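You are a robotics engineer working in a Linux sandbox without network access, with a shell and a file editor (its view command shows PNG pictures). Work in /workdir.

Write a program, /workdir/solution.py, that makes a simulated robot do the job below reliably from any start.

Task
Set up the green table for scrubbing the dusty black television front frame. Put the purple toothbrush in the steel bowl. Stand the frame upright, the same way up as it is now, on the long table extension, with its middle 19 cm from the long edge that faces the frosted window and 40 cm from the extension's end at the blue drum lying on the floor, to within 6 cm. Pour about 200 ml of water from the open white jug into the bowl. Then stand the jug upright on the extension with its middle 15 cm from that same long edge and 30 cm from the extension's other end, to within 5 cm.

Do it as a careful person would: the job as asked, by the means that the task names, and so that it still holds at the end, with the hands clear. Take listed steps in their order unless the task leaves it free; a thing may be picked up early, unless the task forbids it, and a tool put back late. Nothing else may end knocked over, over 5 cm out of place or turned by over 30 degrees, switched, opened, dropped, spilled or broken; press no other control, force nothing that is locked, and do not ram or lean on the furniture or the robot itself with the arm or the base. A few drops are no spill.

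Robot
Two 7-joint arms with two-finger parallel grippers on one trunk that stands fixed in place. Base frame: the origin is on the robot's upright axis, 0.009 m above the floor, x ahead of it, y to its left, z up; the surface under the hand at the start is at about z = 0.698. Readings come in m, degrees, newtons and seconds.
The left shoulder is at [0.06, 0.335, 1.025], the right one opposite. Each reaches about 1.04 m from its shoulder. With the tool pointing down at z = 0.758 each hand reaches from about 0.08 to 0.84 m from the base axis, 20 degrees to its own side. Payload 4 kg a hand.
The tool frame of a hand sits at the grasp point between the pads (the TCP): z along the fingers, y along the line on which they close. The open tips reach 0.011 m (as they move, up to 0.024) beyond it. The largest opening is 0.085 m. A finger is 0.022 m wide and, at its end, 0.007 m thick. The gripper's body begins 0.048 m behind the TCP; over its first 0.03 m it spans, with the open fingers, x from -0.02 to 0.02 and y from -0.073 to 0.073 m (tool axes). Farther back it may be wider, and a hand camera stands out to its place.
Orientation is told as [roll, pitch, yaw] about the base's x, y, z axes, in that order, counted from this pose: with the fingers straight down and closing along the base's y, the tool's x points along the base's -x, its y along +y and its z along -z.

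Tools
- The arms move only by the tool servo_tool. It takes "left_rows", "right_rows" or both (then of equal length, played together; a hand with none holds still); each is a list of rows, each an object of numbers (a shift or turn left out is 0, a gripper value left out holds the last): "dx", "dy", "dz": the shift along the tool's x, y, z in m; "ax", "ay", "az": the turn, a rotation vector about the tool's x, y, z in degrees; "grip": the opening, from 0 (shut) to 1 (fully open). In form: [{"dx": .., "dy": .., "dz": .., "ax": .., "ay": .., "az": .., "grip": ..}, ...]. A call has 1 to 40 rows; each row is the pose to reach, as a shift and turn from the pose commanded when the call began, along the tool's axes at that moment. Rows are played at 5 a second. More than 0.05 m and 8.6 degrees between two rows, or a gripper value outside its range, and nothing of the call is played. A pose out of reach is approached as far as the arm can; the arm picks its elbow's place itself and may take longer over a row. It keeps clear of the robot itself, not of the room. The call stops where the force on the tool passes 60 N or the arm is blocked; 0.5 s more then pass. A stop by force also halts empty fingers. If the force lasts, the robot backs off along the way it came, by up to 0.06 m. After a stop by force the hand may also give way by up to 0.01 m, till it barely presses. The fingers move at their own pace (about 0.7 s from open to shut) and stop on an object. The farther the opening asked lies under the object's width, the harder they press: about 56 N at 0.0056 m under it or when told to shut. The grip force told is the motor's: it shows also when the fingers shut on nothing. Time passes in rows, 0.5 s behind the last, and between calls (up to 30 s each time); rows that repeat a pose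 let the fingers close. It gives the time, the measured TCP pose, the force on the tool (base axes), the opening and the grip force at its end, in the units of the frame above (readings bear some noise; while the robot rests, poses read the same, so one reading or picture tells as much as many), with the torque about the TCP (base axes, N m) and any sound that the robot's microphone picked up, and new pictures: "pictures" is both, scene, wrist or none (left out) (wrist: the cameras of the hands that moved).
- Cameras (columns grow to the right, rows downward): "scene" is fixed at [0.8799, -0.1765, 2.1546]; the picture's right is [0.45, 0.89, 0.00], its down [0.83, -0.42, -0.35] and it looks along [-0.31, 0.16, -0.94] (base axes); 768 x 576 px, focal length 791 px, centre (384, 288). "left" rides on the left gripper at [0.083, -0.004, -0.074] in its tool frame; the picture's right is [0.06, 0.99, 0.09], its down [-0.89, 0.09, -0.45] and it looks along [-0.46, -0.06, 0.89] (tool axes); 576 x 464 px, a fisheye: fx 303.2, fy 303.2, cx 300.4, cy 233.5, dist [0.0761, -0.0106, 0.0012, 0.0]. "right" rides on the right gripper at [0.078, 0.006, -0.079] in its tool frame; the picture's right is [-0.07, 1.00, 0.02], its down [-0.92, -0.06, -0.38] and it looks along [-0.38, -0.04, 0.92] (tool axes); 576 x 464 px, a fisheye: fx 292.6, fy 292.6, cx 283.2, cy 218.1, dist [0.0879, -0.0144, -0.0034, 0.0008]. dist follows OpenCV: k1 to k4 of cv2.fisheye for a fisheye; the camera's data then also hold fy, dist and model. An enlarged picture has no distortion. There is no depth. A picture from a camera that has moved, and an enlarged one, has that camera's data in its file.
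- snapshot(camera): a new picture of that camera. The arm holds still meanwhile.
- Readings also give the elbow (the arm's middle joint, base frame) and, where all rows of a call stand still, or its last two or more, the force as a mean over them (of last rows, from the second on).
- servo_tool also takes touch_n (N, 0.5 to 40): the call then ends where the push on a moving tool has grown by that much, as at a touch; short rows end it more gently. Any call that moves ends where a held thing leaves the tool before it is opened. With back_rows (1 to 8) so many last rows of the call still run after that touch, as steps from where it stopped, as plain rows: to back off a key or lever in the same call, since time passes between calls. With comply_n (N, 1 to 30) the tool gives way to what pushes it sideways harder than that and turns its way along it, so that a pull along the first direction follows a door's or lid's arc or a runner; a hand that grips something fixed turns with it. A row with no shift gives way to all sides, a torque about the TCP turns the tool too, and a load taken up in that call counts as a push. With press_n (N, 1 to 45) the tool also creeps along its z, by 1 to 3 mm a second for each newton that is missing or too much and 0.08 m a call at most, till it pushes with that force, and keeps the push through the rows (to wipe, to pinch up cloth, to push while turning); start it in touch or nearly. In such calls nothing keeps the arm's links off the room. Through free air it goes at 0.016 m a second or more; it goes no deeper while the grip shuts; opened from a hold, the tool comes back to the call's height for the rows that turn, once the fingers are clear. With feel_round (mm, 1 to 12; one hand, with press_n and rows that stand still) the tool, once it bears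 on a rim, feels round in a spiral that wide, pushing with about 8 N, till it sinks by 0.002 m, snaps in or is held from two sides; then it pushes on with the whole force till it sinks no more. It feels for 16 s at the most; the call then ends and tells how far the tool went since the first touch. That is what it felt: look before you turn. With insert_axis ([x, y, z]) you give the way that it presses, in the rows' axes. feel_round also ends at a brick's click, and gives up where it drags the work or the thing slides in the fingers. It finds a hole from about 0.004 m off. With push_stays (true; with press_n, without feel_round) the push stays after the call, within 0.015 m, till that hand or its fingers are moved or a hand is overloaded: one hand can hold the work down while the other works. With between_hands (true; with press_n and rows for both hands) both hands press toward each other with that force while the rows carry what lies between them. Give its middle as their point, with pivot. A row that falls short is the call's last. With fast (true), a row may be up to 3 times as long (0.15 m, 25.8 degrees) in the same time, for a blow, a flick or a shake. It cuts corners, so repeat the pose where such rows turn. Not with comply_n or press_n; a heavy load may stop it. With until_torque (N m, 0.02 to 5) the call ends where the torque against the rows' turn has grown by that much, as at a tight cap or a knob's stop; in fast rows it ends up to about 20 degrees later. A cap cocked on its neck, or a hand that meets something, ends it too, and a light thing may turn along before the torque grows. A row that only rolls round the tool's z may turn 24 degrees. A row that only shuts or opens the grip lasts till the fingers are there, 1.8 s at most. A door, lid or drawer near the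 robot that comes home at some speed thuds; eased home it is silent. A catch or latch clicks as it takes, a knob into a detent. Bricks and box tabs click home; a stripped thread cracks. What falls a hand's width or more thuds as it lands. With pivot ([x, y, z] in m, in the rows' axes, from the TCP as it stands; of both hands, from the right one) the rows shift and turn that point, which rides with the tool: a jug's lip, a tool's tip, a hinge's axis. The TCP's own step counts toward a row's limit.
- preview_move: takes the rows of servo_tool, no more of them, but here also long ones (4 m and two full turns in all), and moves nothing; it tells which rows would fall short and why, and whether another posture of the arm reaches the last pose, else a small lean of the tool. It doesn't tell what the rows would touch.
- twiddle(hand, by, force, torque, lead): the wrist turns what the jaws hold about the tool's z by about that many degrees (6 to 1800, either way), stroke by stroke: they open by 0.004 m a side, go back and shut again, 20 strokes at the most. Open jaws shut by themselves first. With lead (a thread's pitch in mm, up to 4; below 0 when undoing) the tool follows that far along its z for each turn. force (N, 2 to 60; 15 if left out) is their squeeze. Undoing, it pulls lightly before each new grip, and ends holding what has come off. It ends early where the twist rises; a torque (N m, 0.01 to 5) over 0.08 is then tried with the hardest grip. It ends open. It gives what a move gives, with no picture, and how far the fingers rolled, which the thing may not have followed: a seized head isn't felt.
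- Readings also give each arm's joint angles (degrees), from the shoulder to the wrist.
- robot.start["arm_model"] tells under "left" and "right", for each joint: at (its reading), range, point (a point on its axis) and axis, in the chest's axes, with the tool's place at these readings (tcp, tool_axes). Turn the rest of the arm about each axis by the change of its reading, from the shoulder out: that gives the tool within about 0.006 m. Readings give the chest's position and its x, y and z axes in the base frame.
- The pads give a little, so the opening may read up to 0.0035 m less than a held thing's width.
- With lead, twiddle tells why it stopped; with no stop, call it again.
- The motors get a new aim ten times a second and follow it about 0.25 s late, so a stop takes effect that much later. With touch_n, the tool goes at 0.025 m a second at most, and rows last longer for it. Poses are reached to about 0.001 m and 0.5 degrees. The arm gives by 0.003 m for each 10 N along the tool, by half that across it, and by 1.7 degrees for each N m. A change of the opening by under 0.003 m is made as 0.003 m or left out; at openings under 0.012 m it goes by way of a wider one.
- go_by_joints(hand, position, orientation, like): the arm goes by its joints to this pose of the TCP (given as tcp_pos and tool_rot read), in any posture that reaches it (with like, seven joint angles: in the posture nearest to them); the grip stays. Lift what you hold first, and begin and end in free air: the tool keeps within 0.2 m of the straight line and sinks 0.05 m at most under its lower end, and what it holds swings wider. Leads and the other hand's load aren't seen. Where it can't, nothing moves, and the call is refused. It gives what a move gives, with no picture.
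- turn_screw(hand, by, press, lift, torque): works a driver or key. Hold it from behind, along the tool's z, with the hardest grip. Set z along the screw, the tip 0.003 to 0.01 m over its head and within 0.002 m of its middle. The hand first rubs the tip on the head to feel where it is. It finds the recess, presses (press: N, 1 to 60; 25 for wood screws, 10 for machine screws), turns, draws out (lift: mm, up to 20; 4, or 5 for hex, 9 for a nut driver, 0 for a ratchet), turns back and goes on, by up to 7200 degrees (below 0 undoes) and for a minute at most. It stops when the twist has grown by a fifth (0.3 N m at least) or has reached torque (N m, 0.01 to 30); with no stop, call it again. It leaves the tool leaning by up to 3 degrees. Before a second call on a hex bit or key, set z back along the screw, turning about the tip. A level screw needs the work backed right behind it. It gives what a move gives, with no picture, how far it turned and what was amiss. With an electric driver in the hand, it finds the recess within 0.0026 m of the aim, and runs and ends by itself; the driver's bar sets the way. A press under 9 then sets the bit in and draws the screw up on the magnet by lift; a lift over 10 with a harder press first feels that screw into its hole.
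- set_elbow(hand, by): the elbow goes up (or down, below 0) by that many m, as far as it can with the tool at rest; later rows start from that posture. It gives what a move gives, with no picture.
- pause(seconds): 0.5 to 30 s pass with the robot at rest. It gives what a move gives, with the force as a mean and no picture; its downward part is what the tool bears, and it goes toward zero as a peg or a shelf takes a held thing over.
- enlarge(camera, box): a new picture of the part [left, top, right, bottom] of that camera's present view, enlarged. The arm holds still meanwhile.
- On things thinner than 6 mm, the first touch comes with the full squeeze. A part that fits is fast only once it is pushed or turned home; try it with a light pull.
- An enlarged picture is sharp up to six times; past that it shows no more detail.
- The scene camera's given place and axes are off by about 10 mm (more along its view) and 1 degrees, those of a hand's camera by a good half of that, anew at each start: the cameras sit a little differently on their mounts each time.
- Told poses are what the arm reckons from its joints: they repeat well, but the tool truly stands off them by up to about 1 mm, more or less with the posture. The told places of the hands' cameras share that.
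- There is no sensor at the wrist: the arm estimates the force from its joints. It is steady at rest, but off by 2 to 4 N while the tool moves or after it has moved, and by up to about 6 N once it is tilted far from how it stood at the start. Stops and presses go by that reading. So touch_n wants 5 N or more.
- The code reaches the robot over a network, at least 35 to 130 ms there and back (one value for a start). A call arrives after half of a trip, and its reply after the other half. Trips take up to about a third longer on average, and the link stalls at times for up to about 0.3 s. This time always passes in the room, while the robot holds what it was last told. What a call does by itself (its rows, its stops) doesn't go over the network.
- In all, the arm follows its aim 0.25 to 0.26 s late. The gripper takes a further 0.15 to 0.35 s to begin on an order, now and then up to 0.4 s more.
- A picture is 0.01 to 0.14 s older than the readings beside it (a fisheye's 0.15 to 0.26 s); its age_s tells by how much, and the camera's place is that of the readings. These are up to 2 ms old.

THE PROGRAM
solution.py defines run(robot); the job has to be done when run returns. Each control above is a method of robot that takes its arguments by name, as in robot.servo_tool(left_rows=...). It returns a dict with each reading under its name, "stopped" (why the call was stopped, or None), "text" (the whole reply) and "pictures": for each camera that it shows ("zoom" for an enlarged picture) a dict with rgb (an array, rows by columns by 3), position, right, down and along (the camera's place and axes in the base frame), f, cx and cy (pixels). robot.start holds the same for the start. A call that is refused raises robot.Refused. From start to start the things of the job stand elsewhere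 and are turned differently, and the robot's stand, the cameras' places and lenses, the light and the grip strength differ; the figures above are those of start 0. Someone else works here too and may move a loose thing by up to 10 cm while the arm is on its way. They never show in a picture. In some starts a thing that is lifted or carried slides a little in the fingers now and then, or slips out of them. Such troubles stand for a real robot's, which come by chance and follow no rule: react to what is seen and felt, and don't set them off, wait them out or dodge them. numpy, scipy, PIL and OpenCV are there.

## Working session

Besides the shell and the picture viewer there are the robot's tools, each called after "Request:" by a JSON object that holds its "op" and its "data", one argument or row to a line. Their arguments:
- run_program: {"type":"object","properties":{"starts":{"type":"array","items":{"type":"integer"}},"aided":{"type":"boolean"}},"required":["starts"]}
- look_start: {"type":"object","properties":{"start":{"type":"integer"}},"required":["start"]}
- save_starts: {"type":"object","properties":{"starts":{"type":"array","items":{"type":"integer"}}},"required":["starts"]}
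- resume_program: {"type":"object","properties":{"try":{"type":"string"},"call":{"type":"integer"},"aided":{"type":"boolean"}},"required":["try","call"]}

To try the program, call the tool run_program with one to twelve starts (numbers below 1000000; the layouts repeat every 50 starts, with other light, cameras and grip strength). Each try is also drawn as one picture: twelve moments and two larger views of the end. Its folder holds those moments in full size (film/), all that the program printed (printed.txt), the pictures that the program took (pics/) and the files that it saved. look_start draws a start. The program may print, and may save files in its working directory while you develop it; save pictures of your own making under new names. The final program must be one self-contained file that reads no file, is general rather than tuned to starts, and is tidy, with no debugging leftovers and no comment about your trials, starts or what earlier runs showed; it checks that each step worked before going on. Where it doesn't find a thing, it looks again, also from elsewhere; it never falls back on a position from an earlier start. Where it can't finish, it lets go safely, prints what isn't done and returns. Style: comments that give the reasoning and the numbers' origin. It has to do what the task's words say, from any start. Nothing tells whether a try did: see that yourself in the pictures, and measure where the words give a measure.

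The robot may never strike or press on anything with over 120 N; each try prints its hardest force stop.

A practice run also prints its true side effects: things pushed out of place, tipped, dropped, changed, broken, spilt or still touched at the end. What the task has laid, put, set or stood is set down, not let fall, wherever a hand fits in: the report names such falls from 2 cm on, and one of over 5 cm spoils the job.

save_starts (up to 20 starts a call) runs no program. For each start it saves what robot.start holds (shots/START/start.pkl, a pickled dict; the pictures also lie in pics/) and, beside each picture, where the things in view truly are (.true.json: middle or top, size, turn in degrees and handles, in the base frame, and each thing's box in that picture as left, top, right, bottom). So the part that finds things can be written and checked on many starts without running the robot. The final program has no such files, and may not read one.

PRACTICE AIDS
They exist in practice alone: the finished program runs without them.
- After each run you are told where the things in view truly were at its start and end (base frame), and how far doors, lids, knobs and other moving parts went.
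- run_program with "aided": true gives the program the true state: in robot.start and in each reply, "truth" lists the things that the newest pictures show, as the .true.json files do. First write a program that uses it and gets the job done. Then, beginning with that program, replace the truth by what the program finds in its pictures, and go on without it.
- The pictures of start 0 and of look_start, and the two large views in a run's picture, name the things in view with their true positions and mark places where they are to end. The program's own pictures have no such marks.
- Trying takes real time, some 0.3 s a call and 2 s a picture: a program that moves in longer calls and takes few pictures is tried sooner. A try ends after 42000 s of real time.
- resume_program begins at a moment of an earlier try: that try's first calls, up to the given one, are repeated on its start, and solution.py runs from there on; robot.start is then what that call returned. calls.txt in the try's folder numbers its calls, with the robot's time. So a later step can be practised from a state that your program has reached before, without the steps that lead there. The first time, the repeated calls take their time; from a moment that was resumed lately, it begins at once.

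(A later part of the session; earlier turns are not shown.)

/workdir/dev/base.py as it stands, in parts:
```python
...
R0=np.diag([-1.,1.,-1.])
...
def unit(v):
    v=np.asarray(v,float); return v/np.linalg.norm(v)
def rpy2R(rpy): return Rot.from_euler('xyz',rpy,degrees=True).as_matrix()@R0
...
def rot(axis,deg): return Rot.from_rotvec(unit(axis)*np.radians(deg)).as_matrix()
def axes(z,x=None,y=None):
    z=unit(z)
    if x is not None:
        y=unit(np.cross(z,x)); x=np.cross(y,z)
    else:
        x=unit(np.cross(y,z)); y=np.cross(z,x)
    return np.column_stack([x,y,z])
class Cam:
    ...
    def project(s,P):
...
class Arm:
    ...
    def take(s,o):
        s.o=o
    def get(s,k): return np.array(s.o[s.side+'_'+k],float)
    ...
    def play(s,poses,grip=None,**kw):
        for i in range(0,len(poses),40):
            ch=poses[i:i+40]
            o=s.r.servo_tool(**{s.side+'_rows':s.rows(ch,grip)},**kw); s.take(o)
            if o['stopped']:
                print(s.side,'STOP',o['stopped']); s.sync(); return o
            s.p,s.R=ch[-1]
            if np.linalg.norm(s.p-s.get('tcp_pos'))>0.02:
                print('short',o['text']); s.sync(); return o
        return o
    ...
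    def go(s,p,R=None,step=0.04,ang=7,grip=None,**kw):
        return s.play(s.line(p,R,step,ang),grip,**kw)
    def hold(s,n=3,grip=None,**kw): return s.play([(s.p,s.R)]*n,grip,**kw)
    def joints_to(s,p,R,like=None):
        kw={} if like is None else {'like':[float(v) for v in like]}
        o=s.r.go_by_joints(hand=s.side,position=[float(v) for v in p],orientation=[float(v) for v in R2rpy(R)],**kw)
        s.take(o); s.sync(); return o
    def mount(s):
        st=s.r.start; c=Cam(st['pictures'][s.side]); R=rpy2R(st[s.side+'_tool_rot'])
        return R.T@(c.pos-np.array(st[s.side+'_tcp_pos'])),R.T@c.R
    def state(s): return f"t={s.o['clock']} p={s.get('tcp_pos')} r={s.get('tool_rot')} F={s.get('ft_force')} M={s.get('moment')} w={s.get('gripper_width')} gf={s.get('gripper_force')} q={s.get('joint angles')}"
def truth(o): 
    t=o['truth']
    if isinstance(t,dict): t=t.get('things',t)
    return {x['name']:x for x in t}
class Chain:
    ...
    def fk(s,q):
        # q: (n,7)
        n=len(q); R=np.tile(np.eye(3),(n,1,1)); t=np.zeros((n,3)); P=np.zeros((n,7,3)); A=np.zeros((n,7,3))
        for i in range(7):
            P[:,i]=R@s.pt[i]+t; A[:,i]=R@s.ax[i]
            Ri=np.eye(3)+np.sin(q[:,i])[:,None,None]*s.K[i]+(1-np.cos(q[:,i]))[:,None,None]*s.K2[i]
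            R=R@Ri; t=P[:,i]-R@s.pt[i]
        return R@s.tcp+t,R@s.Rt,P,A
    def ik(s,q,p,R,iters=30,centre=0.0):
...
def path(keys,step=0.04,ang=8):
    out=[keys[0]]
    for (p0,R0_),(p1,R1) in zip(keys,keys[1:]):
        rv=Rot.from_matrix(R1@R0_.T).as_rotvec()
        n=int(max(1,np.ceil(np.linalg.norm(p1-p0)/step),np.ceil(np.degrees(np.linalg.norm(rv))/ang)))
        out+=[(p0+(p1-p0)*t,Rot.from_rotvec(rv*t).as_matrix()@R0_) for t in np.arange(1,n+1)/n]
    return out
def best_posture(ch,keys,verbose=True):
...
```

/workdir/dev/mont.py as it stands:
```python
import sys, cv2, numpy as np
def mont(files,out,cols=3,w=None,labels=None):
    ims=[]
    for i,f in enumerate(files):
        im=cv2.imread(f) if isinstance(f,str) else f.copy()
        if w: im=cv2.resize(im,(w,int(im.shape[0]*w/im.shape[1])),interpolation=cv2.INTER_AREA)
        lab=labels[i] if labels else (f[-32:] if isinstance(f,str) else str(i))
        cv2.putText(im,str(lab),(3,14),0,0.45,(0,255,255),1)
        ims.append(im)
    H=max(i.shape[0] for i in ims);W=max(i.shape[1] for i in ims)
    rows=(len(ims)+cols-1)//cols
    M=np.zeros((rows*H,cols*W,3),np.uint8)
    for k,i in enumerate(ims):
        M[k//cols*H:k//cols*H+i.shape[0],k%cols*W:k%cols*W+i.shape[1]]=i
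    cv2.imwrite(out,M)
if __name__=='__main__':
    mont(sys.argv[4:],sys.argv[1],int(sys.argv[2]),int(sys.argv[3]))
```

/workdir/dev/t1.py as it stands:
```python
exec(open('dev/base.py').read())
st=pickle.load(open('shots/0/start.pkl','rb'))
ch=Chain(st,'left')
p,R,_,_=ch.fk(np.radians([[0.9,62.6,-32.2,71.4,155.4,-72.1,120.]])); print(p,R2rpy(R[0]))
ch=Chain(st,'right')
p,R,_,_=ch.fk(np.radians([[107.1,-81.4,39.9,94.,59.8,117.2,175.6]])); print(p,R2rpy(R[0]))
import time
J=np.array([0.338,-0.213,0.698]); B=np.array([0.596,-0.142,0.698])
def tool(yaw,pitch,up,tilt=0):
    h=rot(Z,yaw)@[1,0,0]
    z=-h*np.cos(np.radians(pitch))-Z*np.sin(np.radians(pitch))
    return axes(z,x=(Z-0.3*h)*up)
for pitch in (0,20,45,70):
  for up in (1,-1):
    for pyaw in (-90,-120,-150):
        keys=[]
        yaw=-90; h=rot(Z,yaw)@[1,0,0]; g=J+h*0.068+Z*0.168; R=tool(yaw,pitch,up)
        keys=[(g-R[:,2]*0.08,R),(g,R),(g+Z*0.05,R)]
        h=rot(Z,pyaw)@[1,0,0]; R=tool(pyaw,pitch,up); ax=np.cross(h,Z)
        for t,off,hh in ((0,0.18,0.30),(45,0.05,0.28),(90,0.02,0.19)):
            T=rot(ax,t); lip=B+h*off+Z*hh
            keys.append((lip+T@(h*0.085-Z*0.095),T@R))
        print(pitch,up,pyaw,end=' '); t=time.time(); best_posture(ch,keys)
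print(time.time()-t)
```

```bash
cd /workdir; sed -i 's|        n=len(q); R=np.tile|        q=q-s.q0; n=len(q); R=np.tile|' dev/base.py; python3 dev/t1.py | cut -c1-130
```

```text
[[ 0.46966046 -0.0310242   0.86971171]] [ 9.24403519e-02 -5.51728305e+01 -1.30047279e+02]
[[ 0.41564547 -0.50294717  1.04591132]] [ 10.60300356 -20.76951848  34.58437016]
0 1 -90 posture [-82.  84. -48. 101. -10.  77. 134.] [-10.  39. -33.  71.  20.  76.  68.] 18.0 1.02 0.0
0 1 -120 posture [-82.  84. -48. 101. -10.  77. 134.] [ -5.  30. -25.  83.  13.  70.  39.] 26.0 1.05 0.0
0 1 -150 posture [ 131.  -69. -173.  102.  141. -101.   -1.] [ 175.  -20. -175.   96.  175.  -63. -166.] 0.0 0.99 0.2138
0 -1 -90 posture [-73.  76. -33. 102. -22.  81. -31.] [  -0.   36.  -15.   71.    9.   74. -104.] 14.0 1.06 0.0
0 -1 -120 posture [-57.  70.  -9. 102. -35.  92. -12.] [  11.   27.    2.   84.   -1.   68. -130.] 25.0 1.17 0.0
0 -1 -150 posture [-29.  74.  32. 103. -49. 117.  16.] [   9.   24.  -11.   90.    5.   66. -171.] 0.0 0.98 0.2196
20 1 -90 posture [-83.  67. -55. 110.  -6.  66. 125.] [  5.  42. -27.  67.  35.  86.  57.] 24.0 1.11 0.0
20 1 -120 posture [-83.  68. -56. 110.  -6.  66. 124.] [  7.  40. -23.  68.  25.  92.  30.] 24.0 1.16 0.0
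20 1 -150 posture [ -13.   64.   56.  113.  129. -117.   20.] [  41.   42.   44.   70.  161.  -95. -150.] 0.0 1.18 0.1835
20 -1 -90 posture [-74.  58. -38. 111. -20.  70. -38.] [  13.   39.  -10.   67.   25.   82. -117.] 24.0 1.15 0.0
20 -1 -120 posture [-82.  66. -52. 110.  -9.  66. -52.] [   9.   40.  -18.   68.   23.   91. -148.] 24.0 1.18 0.0
20 -1 -150 posture [-13.  64.  56. 113. -51. 117.  20.] [  41.   42.   44.   70.  -18.   95. -150.] 0.0 1.18 0.1837
45 1 -90 posture [-56.  28. -22. 120. -29.  65. 143.] [31. 49.  6. 62. 35. 92. 58.] 17.0 1.26 0.0
45 1 -120 posture [-35.  26.   6. 121. -37.  72. 155.] [ 32.  55.  20.  49.  14. 111.  45.] 6.0 1.26 0.0
45 1 -150 posture [  12.   59.   89.  122.  129. -117.   18.] [  37.   69.   73.   36.  144. -117. -139.] 0.0 1.16 0.1395
45 -1 -90 posture [-80.  42. -61. 119.  -6.  56. -65.] [  23.   50.  -13.   62.   46.   98. -129.] 17.0 1.22 0.0
45 -1 -120 posture [-25.  26.  19. 121. -40.  75. -20.] [  38.   57.   35.   50.    5.  110. -128.] 7.0 1.25 0.0
45 -1 -150 posture [ 10.  51.  81. 122. -51. 109.  11.] [  37.   68.   71.   37.  -34.  117. -140.] 0.0 1.17 0.1325
70 1 -90 posture [-41.   9. -27. 123. -19.  55. 116.] [ 38.  61.  10.  57.  48. 104.  54.] 13.0 1.22 0.0
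70 1 -120 posture [ 20.   9.  43. 125. -28.  60. 129.] [ 38.  78.  56.  25.   5. 117.  66.] 0.0 1.1 0.1178
70 1 -150 posture [ 163.   -8. -175.  124.  -23.   58.  126.] [ 175.  -69. -175.   38.   21.  117.   17.] 0.0 1.18 0.3242
70 -1 -90 posture [-35.   9. -20. 124. -20.  55. -62.] [  42.   62.   19.   57.   43.  101. -124.] 13.0 1.22 0.0
70 -1 -120 posture [ 17.   8.  39. 125. -28.  59. -52.] [  38.   78.   56.   25.    5.  117. -114.] 0.0 1.1 0.1177
70 -1 -150 posture [ 175.   -8. -161.  124.  -25.   59.  -52.] [ 175.  -69. -175.   38.   21.  117. -163.] 0.0 1.18 0.3245
0.09627103805541992
```

```bash
cd /workdir; cat > dev/e2.py <<'E'
def tool(yaw,pitch,up):
    h=rot(Z,yaw)@[1,0,0]
    z=-h*np.cos(np.radians(pitch))-Z*np.sin(np.radians(pitch))
    return axes(z,x=(Z-0.3*h)*up)
def look(A,eye,at):
    m,Rm=A.mount()
    z=unit(np.array(at)-eye); right=-unit(np.cross(z,Z))
    Rt=np.column_stack([right,np.cross(z,right),z])@Rm.T
    return np.array(eye)-Rt@m,Rt
def run(robot):
    L=Arm(robot,'left'); R=Arm(robot,'right'); T=truth(robot.start)
    pics={}
    def snap(name,cam,box=None):
        if box: o=robot.enlarge(camera=cam,box=box); pics[name]=o['pictures']['zoom']
        else: o=robot.snapshot(camera=cam); pics[name]=o['pictures'][cam]
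        return o
    j=T['water jug']; J=np.array([*j['centre'][:2],j['foot_top_z'][0]]); yaw=j['yaw']
    h=rot(Z,yaw)@[1,0,0]; s=np.cross(Z,h)
    L.go([0.45,0.15,1.1],rpy2R([0,-30,20])); L.go([0.45,0.05,1.0],rpy2R([0,-30,-90]))
    L.go(*look(L,J+s*0.33+Z*0.2,J+Z*0.16)); print(L.state()); snap('side','left'); snap('sidez','left',[150,70,450,370]); snap('sidez2','left',[250,190,420,350])
    ch=Chain(robot.start,'right')
    Rg=tool(yaw,20,1); g=np.array(j['handles'][0])+Z*0.005
    pre=g-Rg[:,2]*0.12
    q=best_posture(ch,[(pre+Z*0.15,Rg),(pre,Rg),(g,Rg),(g+Z*0.1,Rg)])
    R.go([0.46,-0.4,1.1])
    R.joints_to(pre+Z*0.15,Rg,q); print(R.state()); snap('r0','right')
    R.go(pre); snap('r1','right'); snap('r1z','right',[130,80,440,400]); print(R.state())
    R.go(g,step=0.02,grip=0.6); snap('r2','right'); print(R.state())
    R.hold(5); print(R.state())
    R.hold(5,grip=0); print(R.state()); snap('r3','right'); snap('s3','left')
    for k in range(4):
        R.go(R.p+Z*0.01,step=0.005); R.hold(3); print(R.state()); print(truth(snap(f'lift{k}','left'))['water jug'])
    for k in range(3):
        R.take(robot.pause(seconds=3)); print(R.state())
    for d in (0.02,-0.02,0.02,-0.02,0.005,-0.005):
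        R.go(R.p+Z*d,step=0.005); R.take(robot.pause(seconds=2)); print(d,R.state())
    print(truth(snap('end','left'))['water jug']); snap('r4','right')
    pickle.dump(pics,open('pics.pkl','wb'))
E
cat dev/base.py dev/e2.py > solution.py
```

```text
(no output)
```

Request:
{"op": "run_program", "data": {
  "starts": [0],
  "aided": true
}}

```text
start 0: the program crashed; ended at 9 s after 8 calls; force stops 0; side effects: none; picture: runs/004_start0/film.png
truly, at the start (base frame, m): purple toothbrush middle [0.744, 0.042, 0.706], turned 26.0 degrees; wash bowl middle [0.596, -0.142, 0.743], turned 8.0 degrees; television front frame middle [0.726, 0.262, 0.86], turned -69.0 degrees; table extension top [0.436, -0.044, 0.698], turned -88.0 degrees; water jug middle [0.338, -0.213, 0.83], turned -47.0 degrees
truly, at the end (base frame, m): purple toothbrush middle [0.744, 0.042, 0.706], turned 26.0 degrees; wash bowl middle [0.596, -0.142, 0.743], turned 8.0 degrees; television front frame middle [0.726, 0.262, 0.86], turned -69.0 degrees; table extension top [0.436, -0.044, 0.698], turned -88.0 degrees; water jug middle [0.338, -0.213, 0.83], turned -47.0 degrees
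short clock: 7.7
left_tcp_pos: [0.4507, 0.0473, 0.9987]
left_tool_rot: [-0.1, -30.7, -90.8]
left_ft_force: [0.3, 0.5, 0.2]
left_moment: [-0.22, -0.04, -0.2]
left_gripper_width: 0.0853
left_gripper_force: 0.1
left_joint angles: [-2.3, 94.6, -148.3, 99.7, 87.5, 117.6, 175.3]
left_elbow: [0.4791, 0.3639, 0.9949]
left hand out of reach, approached as far as the arm can: row 1 (row 1: joint 6, 7 at its end (1 is at the shoulder); short by 0.015 m and 6.0 degrees)
right_tcp_pos: [0.4605, -0.2891, 1.0851]
right_tool_rot: [0.0, -0.1, 0.0]
right_ft_force: [-4.3, 0.7, -0.1]
right_moment: [-0.14, -0.75, 0.11]
right_gripper_width: 0.0853
right_gripper_force: 0.2
right_joint angles: [131.7, -32.0, 93.1, 86.7, 32.0, 91.0, 142.6]
right_elbow: [0.2141, -0.4839, 1.3848]
left joints allow a turn about the tool's z of: [0.0, -360.0]
chest position: [-0.0, 0.0001, 1.0247]
chest axes: [[1.0, 0.0, 0.0], [0.0, 1.0, 0.0], [0.0, 0.0, 1.0]]
t=7.7 p=[0.4507 0.0473 0.9987] r=[ -0.1 -30.7 -90.8] F=[0.3 0.5 0.2] M=[-0.22 -0.04 -0.2 ] w=0.0853 gf=0.1 q=[  -2.3   94.6 -148.3   99.7   87.5  117.6  175.3]
Traceback (most recent call last):
  File "solution.py", line 169, in run
    R.joints_to(pre+Z*0.15,Rg,q); print(R.state()); snap('r0','right')
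    ~~~~~~~~~~~^^^^^^^^^^^^^^^^^
  File "solution.py", line 80, in joints_to
    o=s.r.go_by_joints(hand=s.side,position=[float(v) for v in p],orientation=[float(v) for v in R2rpy(R)],**kw)
Refused: it found no way there; nothing moved
```

```bash
cd /workdir; D=$(ls -d runs/* | tail -1); echo $D; cat $D/printed.txt | sed 's/q=.*//' | cut -c1-220; python3 - <<E
import pickle,sys; sys.path.insert(0,'dev')
from mont import mont
p=pickle.load(open('$D/pics.pkl','rb'))
k=['sidez','sidez2','r0','r1','r1z','r3','s3','end','r4']
mont([p[x]['rgb'][...,::-1] for x in k],'/tmp/a.png',3,600,k)
E
```

```text
runs/004_start0
short clock: 7.7
left_tcp_pos: [0.4507, 0.0473, 0.9987]
left_tool_rot: [-0.1, -30.7, -90.8]
left_ft_force: [0.3, 0.5, 0.2]
left_moment: [-0.22, -0.04, -0.2]
left_gripper_width: 0.0853
left_gripper_force: 0.1
left_joint angles: [-2.3, 94.6, -148.3, 99.7, 87.5, 117.6, 175.3]
left_elbow: [0.4791, 0.3639, 0.9949]
left hand out of reach, approached as far as the arm can: row 1 (row 1: joint 6, 7 at its end (1 is at the shoulder); short by 0.015 m and 6.0 degrees)
right_tcp_pos: [0.4605, -0.2891, 1.0851]
right_tool_rot: [0.0, -0.1, 0.0]
right_ft_force: [-4.3, 0.7, -0.1]
right_moment: [-0.14, -0.75, 0.11]
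right_gripper_width: 0.0853
right_gripper_force: 0.2
right_joint angles: [131.7, -32.0, 93.1, 86.7, 32.0, 91.0, 142.6]
right_elbow: [0.2141, -0.4839, 1.3848]
left joints allow a turn about the tool's z of: [0.0, -360.0]
chest position: [-0.0, 0.0001, 1.0247]
chest axes: [[1.0, 0.0, 0.0], [0.0, 1.0, 0.0], [0.0, 0.0, 1.0]]
t=7.7 p=[0.4507 0.0473 0.9987] r=[ -0.1 -30.7 -90.8] F=[0.3 0.5 0.2] M=[-0.22 -0.04 -0.2 ] w=0.0853 gf=0.1 
Traceback (most recent call last):
  File "solution.py", line 169, in run
    R.joints_to(pre+Z*0.15,Rg,q); print(R.state()); snap('r0','right')
    ~~~~~~~~~~~^^^^^^^^^^^^^^^^^
  File "solution.py", line 80, in joints_to
    o=s.r.go_by_joints(hand=s.side,position=[float(v) for v in p],orientation=[float(v) for v in R2rpy(R)],**kw)
Refused: it found no way there; nothing movedTraceback (most recent call last):
  File "<stdin>", line 3, in <module>
FileNotFoundError: [Errno 2] No such file or directory: 'runs/004_start0/pics.pkl'
```

View /tmp/a.png

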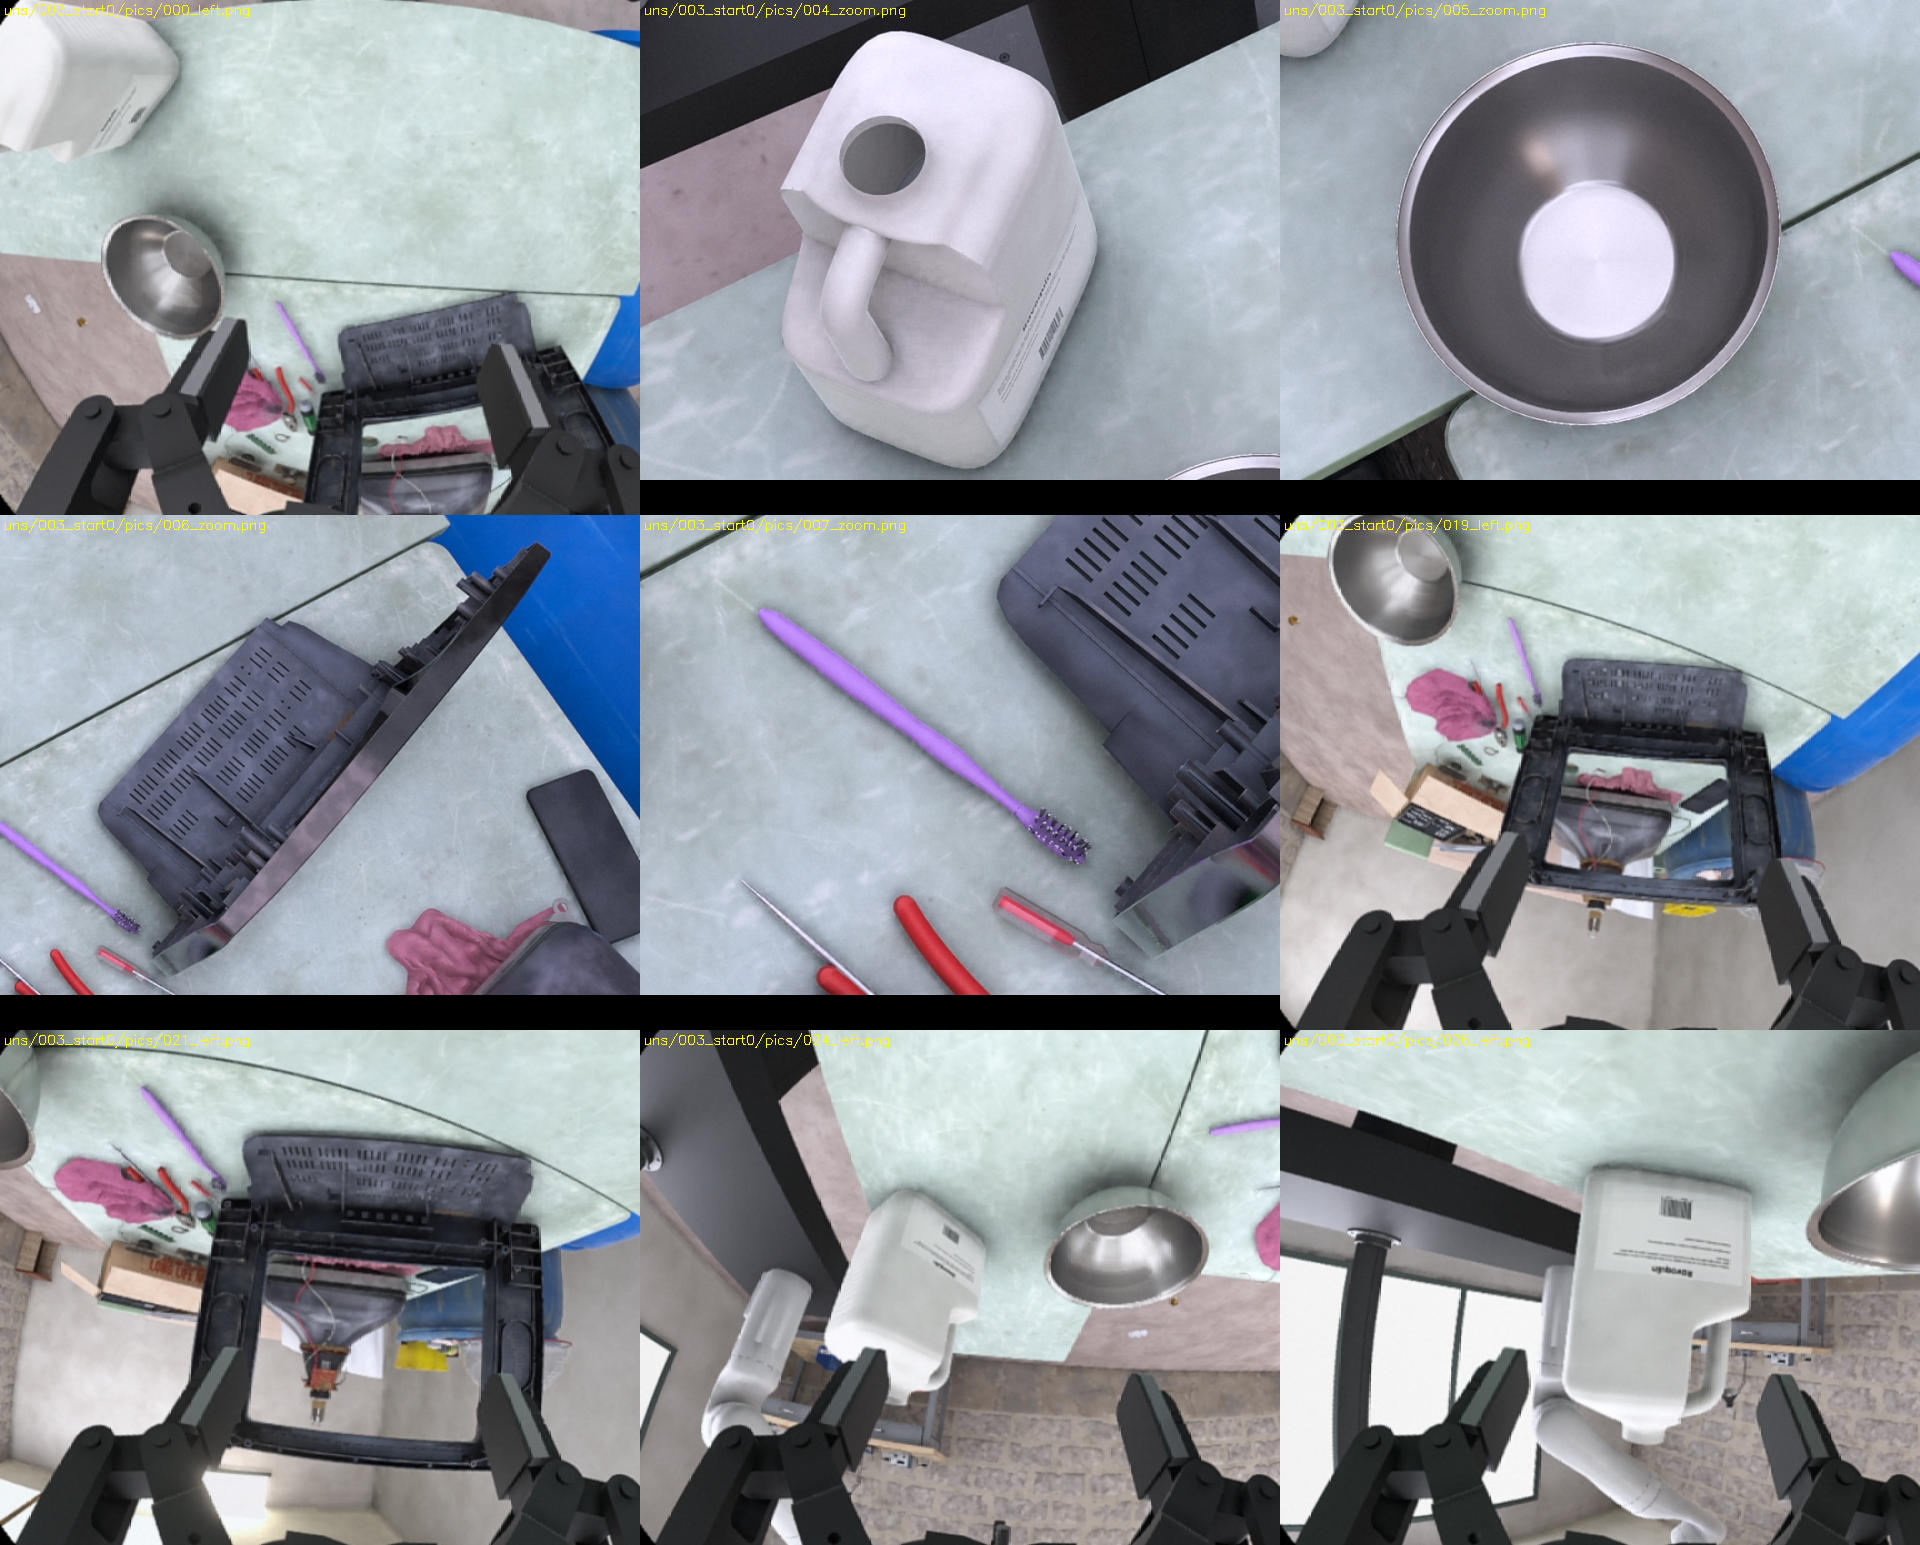

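```bash
cd /workdir; cat > dev/t2.py <<'E'
exec(open('dev/base.py').read())
np.set_printoptions(suppress=True,linewidth=200)
for s in range(30):
    st=pickle.load(open(f'shots/{s}/start.pkl','rb'))
    print(s,np.round(st['left_joint angles']).astype(int),np.round(st['right_joint angles']).astype(int),st['left_tool_rot'][2],st['right_tool_rot'][2])
st=pickle.load(open('shots/0/start.pkl','rb'))
ch=Chain(st,'left')
keys=[(np.array(st['left_tcp_pos']),R0),(np.array([0.4,0.3,1.2]),R0),(np.array([0.45,0.15,1.1]),rpy2R([0,-30,20])),(np.array([0.52,0.17,0.92]),rpy2R([0,-50,20])),(np.array([0.45,0.05,1.0]),rpy2R([0,-30,-90])),(np.array([0.47,-0.03,0.87]),rpy2R([0,-55,-130]))]
for c in (0,0.005,0.02):
  q=ch.q0[None]
  for a,b in zip(keys,keys[1:]):
    for p,R in path([a,b],0.02,4): q,e,_=ch.ik(q,p,R,4,c)
    print(np.degrees(q).round(1),e.round(4))
print('[-23.1, 6.4, -32.9, 72.5, 3.7, 102.1, 171.1] ? [ 44.1  27.5  -1.5 124.8  88.5  44.7  37.6] [  0.   20.8 -24.2  99.9 155.5 -51.8  81.7] [  0.9  62.6 -32.2  71.4 155.4 -72.1 120. ]')
E
python3 dev/t2.py
```

```text
0 [  2  22 -38  85  14  78 139] [132 -32  93  87  32  91 143] 0.0 0.0
1 [  7  18 -30  72   9  92 145] [ -8  15 -41  81  10  87 148] 0.0 0.0
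2 [ 22  23 -18  75   7  83 141] [-43  32 -80  88  31  87 143] 0.0 0.0
3 [-16  26 -47  79  19  83 149] [-29  30 -67  80  27  88 144] 0.1 0.0
4 [ 38  30  -1  46   0 104 141] [118 -32  81  87  32  97 146] 0.1 0.0
5 [ 34  26  -4  55   2  99 143] [-44  33 -80  90  32  85 142] -0.1 -0.1
6 [ 15  20 -23  70   8  91 143] [-52  35 -92  89  35  92 141] 0.2 -0.2
7 [-28  31 -64  86  28  81 142] [  0  16 -32  86   8  81 148] -0.1 -0.1
8 [ 13  20 -25  72   8  90 143] [-29  21 -71  86  20  86 138] 0.2 0.0
9 [ -1  18 -39  75  12  90 143] [-51  34 -93  83  34  98 142] -0.1 0.1
10 [  5  16 -28  85   8  81 147] [ -8  15 -41  82  10  86 148] 0.0 0.0
11 [-27  18 -65  83  16  89 143] [-12  13 -41  86   8  85 151] 0.1 0.0
12 [ -31    5    9   82   -1   93 -140] [-27   6 -47  80   5  95 161] 0.0 0.0
13 [ 13  22 -26  79  10  82 141] [  33   23   67   85  -21   85 -147] 0.0 0.0
14 [ 22  23 -17  71   6  87 142] [  44   25   76   90  -24   84 -147] 0.0 -0.1
15 [  7  22 -32  82  11  79 140] [132 -28  83  90  28  93 132] 0.0 0.0
16 [ 22  23 -17  75   7  82 141] [-40  41 -84  82  41  92 140] 0.0 0.0
17 [ 17  23 -22  80   8  79 141] [-42  32 -79  87  31  87 143] 0.0 -0.1
18 [ -2  21 -42  84  14  80 140] [-20  25 -49  84  19  79 150] 0.1 0.0
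19 [ -4  14 -36  76   8  93 150] [-42  22 -83  85  21  92 140] 0.3 0.0
20 [ 43  12   5  78  -1  91 141] [-50  22 -92  83  22  98 141] 0.0 -0.2
21 [  4  18 -33  74  10  91 144] [-40  21 -83  81  21  96 140] 0.0 -0.1
22 [ 23  36 -14  46   8  99 146] [-48  35 -92  83  36  97 140] 0.0 0.0
23 [ 23  23 -16  71   6  87 142] [-47  34 -87  86  34  92 142] 0.0 0.0
24 [  7  19 -30  77   9  86 144] [ -7  17 -42  84  11  83 145] 0.0 0.0
25 [-26  34 -61  79  29  83 146] [-21  16 -55  85  13  86 146] 0.1 -0.1
26 [  4  19 -34  80  10  84 143] [-16  10 -42  86   7  86 154] 0.1 0.1
27 [  8  18 -28  73   8  92 146] [-43  32 -82  85  32  90 143] 0.1 -0.1
28 [ -20   23   24   70   -9   89 -137] [-42  32 -80  86  31  88 143] 0.0 0.0
29 [ -2  20 -39  87  12  78 142] [-48  22 -90  84  22  96 140] 0.0 0.0
[[-23.4   6.4 -33.1  72.5   3.6 102.1 171.3]] [0.]
[[  1.9   8.  -47.1  98.4  36.4  68.3 100.4]] [0.]
[[ 21.6  31.9 -32.1 124.3  92.7  60.5  37.1]] [0.]
[[ 21.3  18.8   4.7 100.7 143.3 -57.   92.6]] [0.]
[[ 11.5  58.3  -9.3  71.9 137.5 -79.7 131.4]] [0.]
[[-24.    6.5 -33.8  72.5   3.7 102.1 171.1]] [0.]
[[  1.3   8.1 -47.8  98.3  36.6  68.4 100.2]] [0.]
[[ 21.4  31.9 -32.4 124.3  92.7  60.7  37.1]] [0.]
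[[ 21.3  18.8   4.8 100.7 143.2 -57.   92.7]] [0.]
[[ 11.6  58.3  -9.   71.9 137.3 -79.8 131.5]] [0.]
[[-25.8   6.7 -36.1  72.4   4.  102.1 170.8]] [0.]
[[ -0.3   8.4 -49.9  98.3  37.1  68.6  99.8]] [0.]
[[ 20.8  32.2 -33.3 124.3  92.9  61.3  37.2]] [0.]
[[ 19.9  18.8   2.9 100.6 143.9 -56.6  92.1]] [0.]
[[ 11.2  58.4  -9.9  71.9 137.9 -79.5 131.2]] [0.]
[-23.1, 6.4, -32.9, 72.5, 3.7, 102.1, 171.1] ? [ 44.1  27.5  -1.5 124.8  88.5  44.7  37.6] [  0.   20.8 -24.2  99.9 155.5 -51.8  81.7] [  0.9  62.6 -32.2  71.4 155.4 -72.1 120. ]
```

```bash
cd /workdir; cat >> dev/base.py <<'E'
def tool(yaw,pitch,up=1):
    h=rot(Z,yaw)@[1,0,0]
    z=-h*np.cos(np.radians(pitch))-Z*np.sin(np.radians(pitch))
    return axes(z,y=np.cross(Z,h)*up)
def look(A,eye,at,up=Z):
    m,Rm=A.mount()
    z=unit(np.array(at)-eye); right=unit(np.cross(z,up))
    Rt=np.column_stack([right,np.cross(z,right),z])@Rm.T
    return np.array(eye)-Rt@m,Rot.from_matrix(Rt).as_matrix()
def home(A):
    sg=1 if A.side=='left' else -1
    d=sg*np.sign(A.get('joint angles')[6])
    p=np.array([0.5,sg*0.35,1.2])
    A.go(np.array([A.p[0],A.p[1],1.16]),rot(Z,d*30)@R0)
    A.go(p,rot(Z,d*179.9)@R0)
    A.joints_to(p,A.R,[0,15,0,60,0,105,0]); print(A.state())
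E
python3 - <<'E'
s=open('/workdir/dev/e2.py').read()
s=s[s.index('def run'):]
s=s.replace("""    L.go([0.45,0.15,1.1],rpy2R([0,-30,20])); L.go([0.45,0.05,1.0],rpy2R([0,-30,-90]))
""","    home(L); home(R); p,Rl=look(L,J+s*0.25+Z*0.25,J+Z*0.16); L.go(p+Z*0.15,Rl)\n").replace("J+s*0.33+Z*0.2,","J+s*0.25+Z*0.25,")
s=s.replace("    R.go([0.46,-0.4,1.1])\n    R.joints_to(pre+Z*0.15,Rg,q)","    R.go(pre+Z*0.15,Rg)")
open('/workdir/dev/e2.py','w').write(s)
E
sed -i "s|print('short',o\['text'\])|print('short',[l for l in o['text'].splitlines() if 'reach' in l])|" dev/base.py
python3 -c "
exec(open('dev/base.py').read()); print(tool(-90,20))"
cat dev/base.py dev/e2.py > solution.py
```

```text
[[-7.59437276e-17  1.00000000e+00 -2.08653677e-16]
 [ 3.42020143e-01  2.22044605e-16  9.39692621e-01]
 [ 9.39692621e-01  0.00000000e+00 -3.42020143e-01]]
```

Request:
{"op": "run_program", "data": {
  "starts": [0],
  "aided": true
}}

```text
start 0: the program ran to its end; ended at 85 s after 51 calls; force stops 0; side effects: water jug is still touched; picture: runs/005_start0/film.png
truly, at the start (base frame, m): purple toothbrush middle [0.744, 0.042, 0.706], turned 26.0 degrees; wash bowl middle [0.596, -0.142, 0.743], turned 8.0 degrees; television front frame middle [0.726, 0.262, 0.86], turned -69.0 degrees; table extension top [0.436, -0.044, 0.698], turned -88.0 degrees; water jug middle [0.338, -0.213, 0.83], turned -47.0 degrees
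truly, at the end (base frame, m): purple toothbrush middle [0.744, 0.042, 0.706], turned 26.0 degrees; wash bowl middle [0.596, -0.142, 0.743], turned 8.0 degrees; television front frame middle [0.726, 0.262, 0.86], turned -69.0 degrees; table extension top [0.436, -0.044, 0.698], turned -88.0 degrees; water jug middle [0.338, -0.215, 0.866], turned -44.0 degrees; steel scriber middle [0.835, -0.031, 0.701], turned 23.0 degrees
, 'centre': [0.337, -0.215, 0.847], 'size': [0.167, 0.116, 0.263], 'yaw': -44.0, 'tilt': 5, 'foot_top_z': [0.708, 0.986], 'handles': [[0.387, -0.26, 0.885]]}
t=47.9 p=[ 0.3932 -0.2671  0.9058] r=[-11.7  67.  -66. ] F=[ 0.   0.6 -8.7] M=[-1.   -1.14 -0.04] w=0.0236 gf=56.0 q=[-51.1  77.7 -69.9  87.3   8.9  87.3 104.5]
{'name': 'water jug', 'centre': [0.337, -0.215, 0.856], 'size': [0.167, 0.116, 0.263], 'yaw': -44.0, 'tilt': 5, 'foot_top_z': [0.717, 0.995], 'handles': [[0.387, -0.26, 0.895]]}
t=50.3 p=[ 0.3939 -0.266   0.9167] r=[-11.7  67.  -66. ] F=[-0.6  3.1 -9.1] M=[-1.05 -1.18  0.  ] w=0.0236 gf=55.4 q=[-51.   76.7 -70.5  87.2   8.   87.8 103.9]
{'name': 'water jug', 'centre': [0.338, -0.214, 0.867], 'size': [0.167, 0.116, 0.263], 'yaw': -44.0, 'tilt': 5, 'foot_top_z': [0.728, 1.006], 'handles': [[0.388, -0.259, 0.906]]}
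t=53.9 p=[ 0.3939 -0.2659  0.9167] r=[-11.7  67.  -66. ] F=[-0.7  3.2 -9. ] M=[-1.06 -1.19 -0.01] w=0.0236 gf=55.9 q=[-51.   76.7 -70.5  87.2   8.   87.8 103.9]
t=57.4 p=[ 0.3939 -0.2659  0.9167] r=[-11.7  67.  -66. ] F=[-0.9  3.2 -9.1] M=[-1.05 -1.2  -0.03] w=0.0236 gf=55.7 q=[-51.   76.7 -70.5  87.2   8.   87.8 103.9]
t=61.0 p=[ 0.3939 -0.2659  0.9167] r=[-11.7  67.  -66. ] F=[-0.6  3.2 -9.1] M=[-1.05 -1.19  0.  ] w=0.0236 gf=55.4 q=[-51.   76.7 -70.5  87.2   8.   87.8 103.9]
0.02 t=65.1 p=[ 0.395  -0.2649  0.9359] r=[-11.7  67.  -66. ] F=[-0.7  2.6 -9.1] M=[-0.74 -1.2  -0.04] w=0.0236 gf=56.0 q=[-51.   75.  -71.6  86.8   6.5  88.8 102.9]
-0.02 t=69.5 p=[ 0.3945 -0.2663  0.9166] r=[-11.7  67.  -66. ] F=[-1.5  3.6 -6.5] M=[-1.51 -1.27 -0.08] w=0.0236 gf=56.2 q=[-51.   76.7 -70.4  87.    7.9  87.9 104. ]
0.02 t=73.6 p=[ 0.3946 -0.2648  0.9364] r=[-11.7  67.  -66. ] F=[-1.6  3.1 -7.8] M=[-1.27 -1.23 -0.14] w=0.0236 gf=55.3 q=[-51.   74.9 -71.5  86.9   6.3  88.8 102.9]
-0.02 t=77.7 p=[ 0.3944 -0.266   0.9166] r=[-11.7  67.  -66. ] F=[ 0.1  4.7 -7.5] M=[-1.57 -1.17  0.32] w=0.0236 gf=55.6 q=[-50.9  76.6 -70.3  87.    7.8  87.8 104.1]
0.005 t=81.2 p=[ 0.3943 -0.2658  0.9213] r=[-11.7  67.  -66. ] F=[-0.8  3.3 -9.2] M=[-1.29 -1.09 -0.13] w=0.0236 gf=56.0 q=[-51.   76.2 -70.5  87.    7.5  88.  103.9]
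-0.005 t=84.7 p=[ 0.3942 -0.2666  0.9165] r=[-11.7  67.  -66. ] F=[ 2.2  3.  -6.7] M=[-1.52 -1.17  0.24] w=0.0236 gf=55.6 q=[-51.   76.6 -70.3  87.1   7.8  87.9 104.2]
{'name': 'water jug', 'centre': [0.338, -0.215, 0.866], 'size': [0.167, 0.116, 0.263], 'yaw': -44.0, 'tilt': 6, 'foot_top_z': [0.726, 1.006], 'handles': [[0.388, -0.259, 0.906]]}
```

```bash
cd /workdir; cat > dev/show.py <<'E'
import pickle,sys,glob; sys.path.insert(0,'/workdir/dev')
from mont import mont
D=sorted(glob.glob('/workdir/runs/'+sys.argv[1]+'*'))[-1]
p=pickle.load(open(D+'/pics.pkl','rb'))
k=sys.argv[4:]
mont([p[x]['rgb'][...,::-1] for x in k],'/tmp/a.png',int(sys.argv[2]),int(sys.argv[3]),k)
E
head -12 runs/005*/printed.txt | cut -c1-220; python3 dev/show.py 005 3 520 sidez sidez2 r1 r3 s3 end
```

```text
t=7.5 p=[0.5003 0.3503 1.2001] r=[  0.    0.  179.9] F=[ 0.1  0.5 -0.4] M=[-0.17  0.03  0.06] w=0.0853 gf=0.1 q=[-1.000e-01  1.910e+01  4.600e+00  5.480e+01 -1.600e+00  1.061e+02
  4.100e+00]
t=21.5 p=[ 0.4999 -0.3501  1.1997] r=[ 3.000e-01  1.000e-01 -1.799e+02] F=[-1.2  0.4  1.2] M=[-0.11 -0.25  0.12] w=0.0853 gf=0.1 q=[  1.7  19.    7.2  55.   -2.1 106.    4.7]
t=28.3 p=[ 0.4549 -0.0962  0.8751] r=[-149.8   81.6 -112. ] F=[-1.8  2.3  0.2] M=[ 0.01 -0.24  0.36] w=0.0853 gf=0.0 q=[ 13.2  94.9 -32.5  31.2 -47.4 111.2 124.3]
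t=33.7 p=[ 0.465  -0.3462  1.0715] r=[-12.4  67.3 -66.7] F=[0.6 3.4 1.8] M=[-0.77 -0.7   0.29] w=0.0853 gf=0.1 q=[-45.8  68.6 -74.1  55.7  -1.1 117.4  97.4]
t=35.1 p=[ 0.4587 -0.3588  0.9224] r=[-12.5  67.5 -66.8] F=[0.9 4.5 1.3] M=[-0.74 -0.71  0.21] w=0.0853 gf=0.1 q=[-48.1  79.6 -68.4  62.4   9.5 108.6 108.8]
t=36.9 p=[ 0.392  -0.2691  0.8766] r=[-12.7  67.4 -66.8] F=[0.9 3.7 0.9] M=[-0.72 -0.53  0.41] w=0.0512 gf=0.0 q=[-50.9  80.6 -68.2  86.9  11.   86.3 105.9]
t=38.5 p=[ 0.3921 -0.2693  0.877 ] r=[-12.5  67.3 -66.7] F=[1.1 3.8 0.8] M=[-0.73 -0.52  0.44] w=0.0512 gf=0.0 q=[-50.9  80.6 -68.2  86.9  11.   86.3 105.9]
t=40.7 p=[ 0.3923 -0.2688  0.8777] r=[ -9.2  67.5 -63.8] F=[1.7 4.9 5.2] M=[-0.61 -1.36  0.28] w=0.0244 gf=55.1 q=[-51.4  80.7 -68.7  87.3  11.2  85.8 106.7]
t=43.1 p=[ 0.3924 -0.2682  0.8864] r=[-11.7  67.  -66. ] F=[ 0.4  4.6 -8.1] M=[-1.28 -1.16  0.3 ] w=0.024 gf=55.9 q=[-51.   79.5 -68.8  87.3  10.4  86.4 105.5]
{'name': 'water jug', 'centre': [0.337, -0.216, 0.837], 'size': [0.167, 0.116, 0.263], 'yaw': -45.0, 'tilt': 5, 'foot_top_z': [0.699, 0.976], 'handles': [[0.386, -0.261, 0.875]]}
t=45.5 p=[ 0.3931 -0.2674  0.8964] r=[-11.7  67.  -66. ] F=[ 0.1  2.1 -8.4] M=[-1.08 -1.13  0.01] w=0.0236 gf=55.7 q=[-51.   78.6 -69.4  87.3   9.6  86.8 105. ]
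```

View /tmp/a.png

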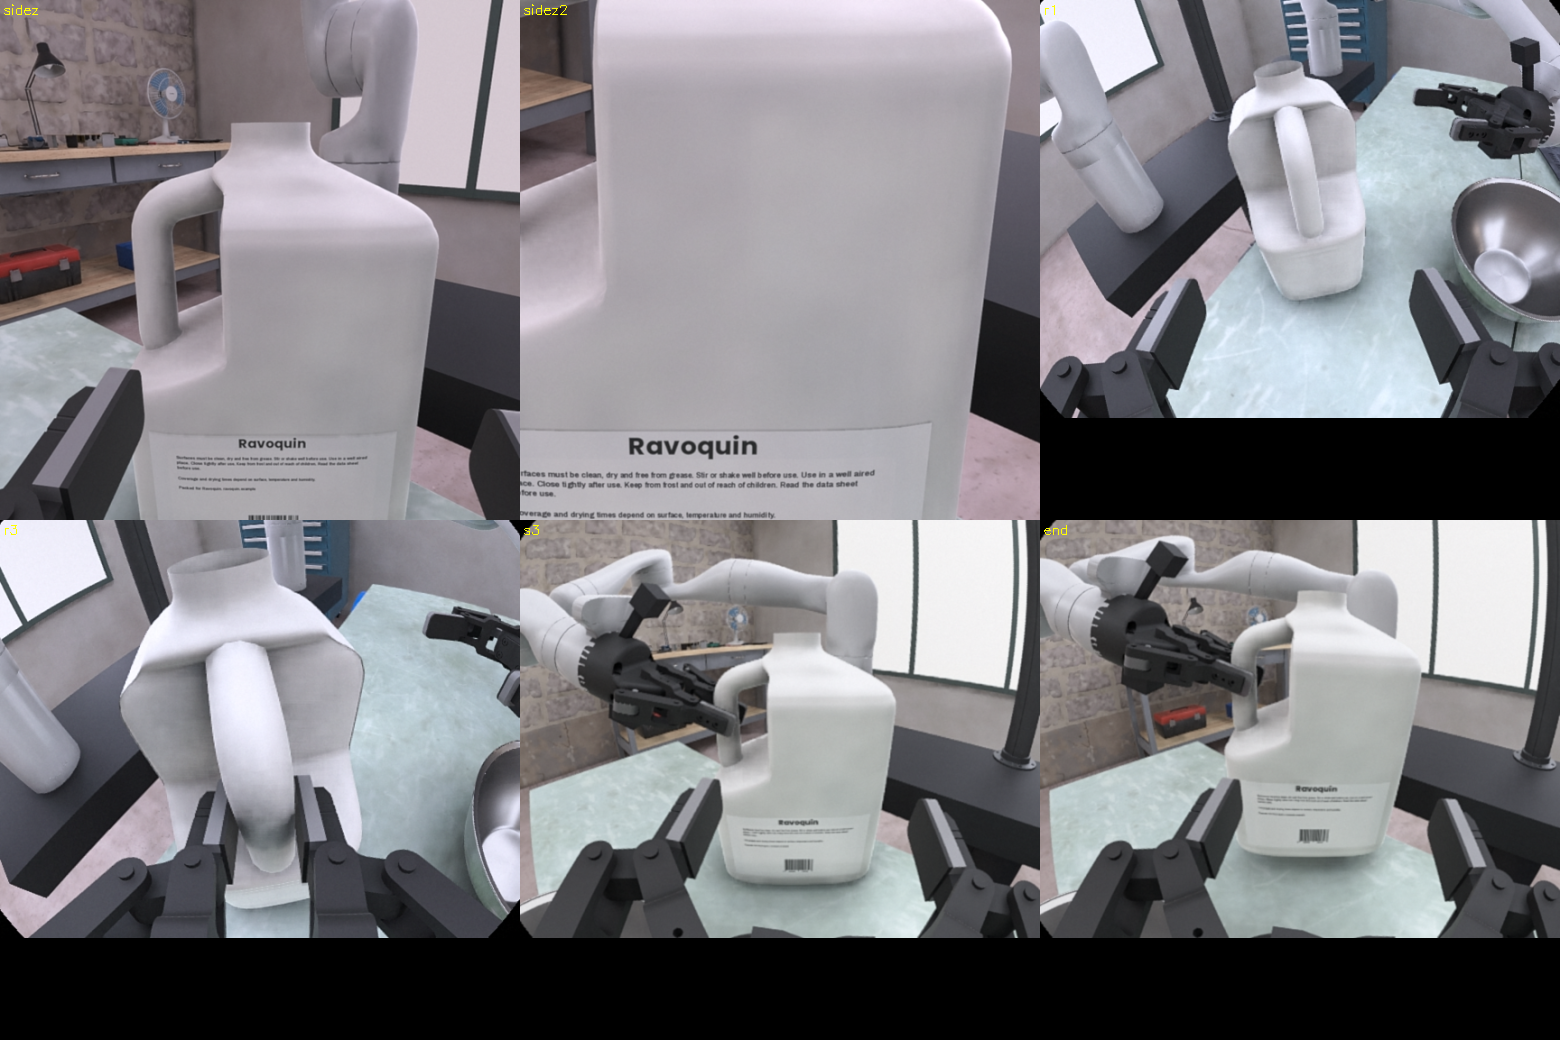

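```bash
cd /workdir; sed -i "s|if np.linalg.norm(s.p-s.get('tcp_pos'))>0.02:|if 'out of reach' in o['text']:|" dev/base.py; sed -i '2a np.set_printoptions(suppress=True,linewidth=220,precision=4)' dev/base.py
cat > dev/e3.py <<'E'
def run(robot):
    L=Arm(robot,'left'); R=Arm(robot,'right'); T=truth(robot.start)
    pics={}
    def snap(name,cam,box=None):
        if box: o=robot.enlarge(camera=cam,box=box); pics[name]=o['pictures']['zoom']
        else: o=robot.snapshot(camera=cam); pics[name]=o['pictures'][cam]
        return o
    j=T['water jug']; J=np.array([*j['centre'][:2],j['foot_top_z'][0]]); yaw=j['yaw']
    B=np.array([*T['wash bowl']['centre'][:2],J[2]])
    h=rot(Z,yaw)@[1,0,0]; s=np.cross(Z,h)
    home(L); home(R)
    L.go(*look(L,B+[0.03,0.2,0.33],B+Z*0.08)); print(L.state())
    Rg=tool(yaw,15,1); g=np.array(j['handles'][0])+Z*0.005-h*0.005
    pre=g-Rg[:,2]*0.06
    R.go([0.45,-0.4,1.0],tool(-90,30)); R.go(pre,Rg);  print(R.state())
    R.go(g,step=0.02,grip=0.6); R.hold(3); print(R.state())
    R.hold(5,grip=0); print(R.state()); snap('r3','right')
    R.go(R.p+Z*0.02,step=0.005); R.go(R.p+Z*0.05,step=0.01);  print(R.state()); print(truth(snap('r4','right'))['water jug'])
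    h=rot(Z,-90)@[1,0,0]; Rp=tool(-90,15); ax=np.cross(h,Z)
    def pose(t):
        off=np.interp(t,[0,45,75,90,130],[0.2,0.1,0.035,0.03,0.02]); hh=np.interp(t,[0,45,75,90,130],[0.33,0.27,0.2,0.18,0.15])
        T=rot(ax,t); return B+h*off+Z*hh+T@(h*0.083-Z*0.09),T@Rp
    R.go(*pose(0),step=0.015,ang=3); print(R.state())
    R.play([pose(t) for t in np.arange(2,61,2)])
    c=Cam(robot.start['pictures']['scene']); u,v=c.project(B+Z*0.04)
    for t in range(60,122,3):
        R.play([pose(t)]); f=[R.get('ft_force')[2]]
        for k in range(5): R.take(robot.pause(seconds=0.5)); f.append(R.get('ft_force')[2])
        o=snap(f'l{t}','left'); tr=truth(o)
        print(t,np.array(f),R.o['clock'],R.get('moment'),R.get('gripper_width'),tr['water jug']['tilt'],[l for l in R.o['text'].splitlines() if not l.startswith(('left','right','chest','clock'))])
        if t%2==0: snap(f's{t}','scene',[int(u-64),int(v-64),int(u+64),int(v+64)]); snap(f'r{t}','right')
    print(tr,R.state())
    R.play([pose(t) for t in np.arange(120,-1,-3)]); print(R.state()); print(truth(snap('end','left')))
    pickle.dump(pics,open('pics.pkl','wb'))
E
cat dev/base.py dev/e3.py > solution.py
```

```text
(no output)
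```

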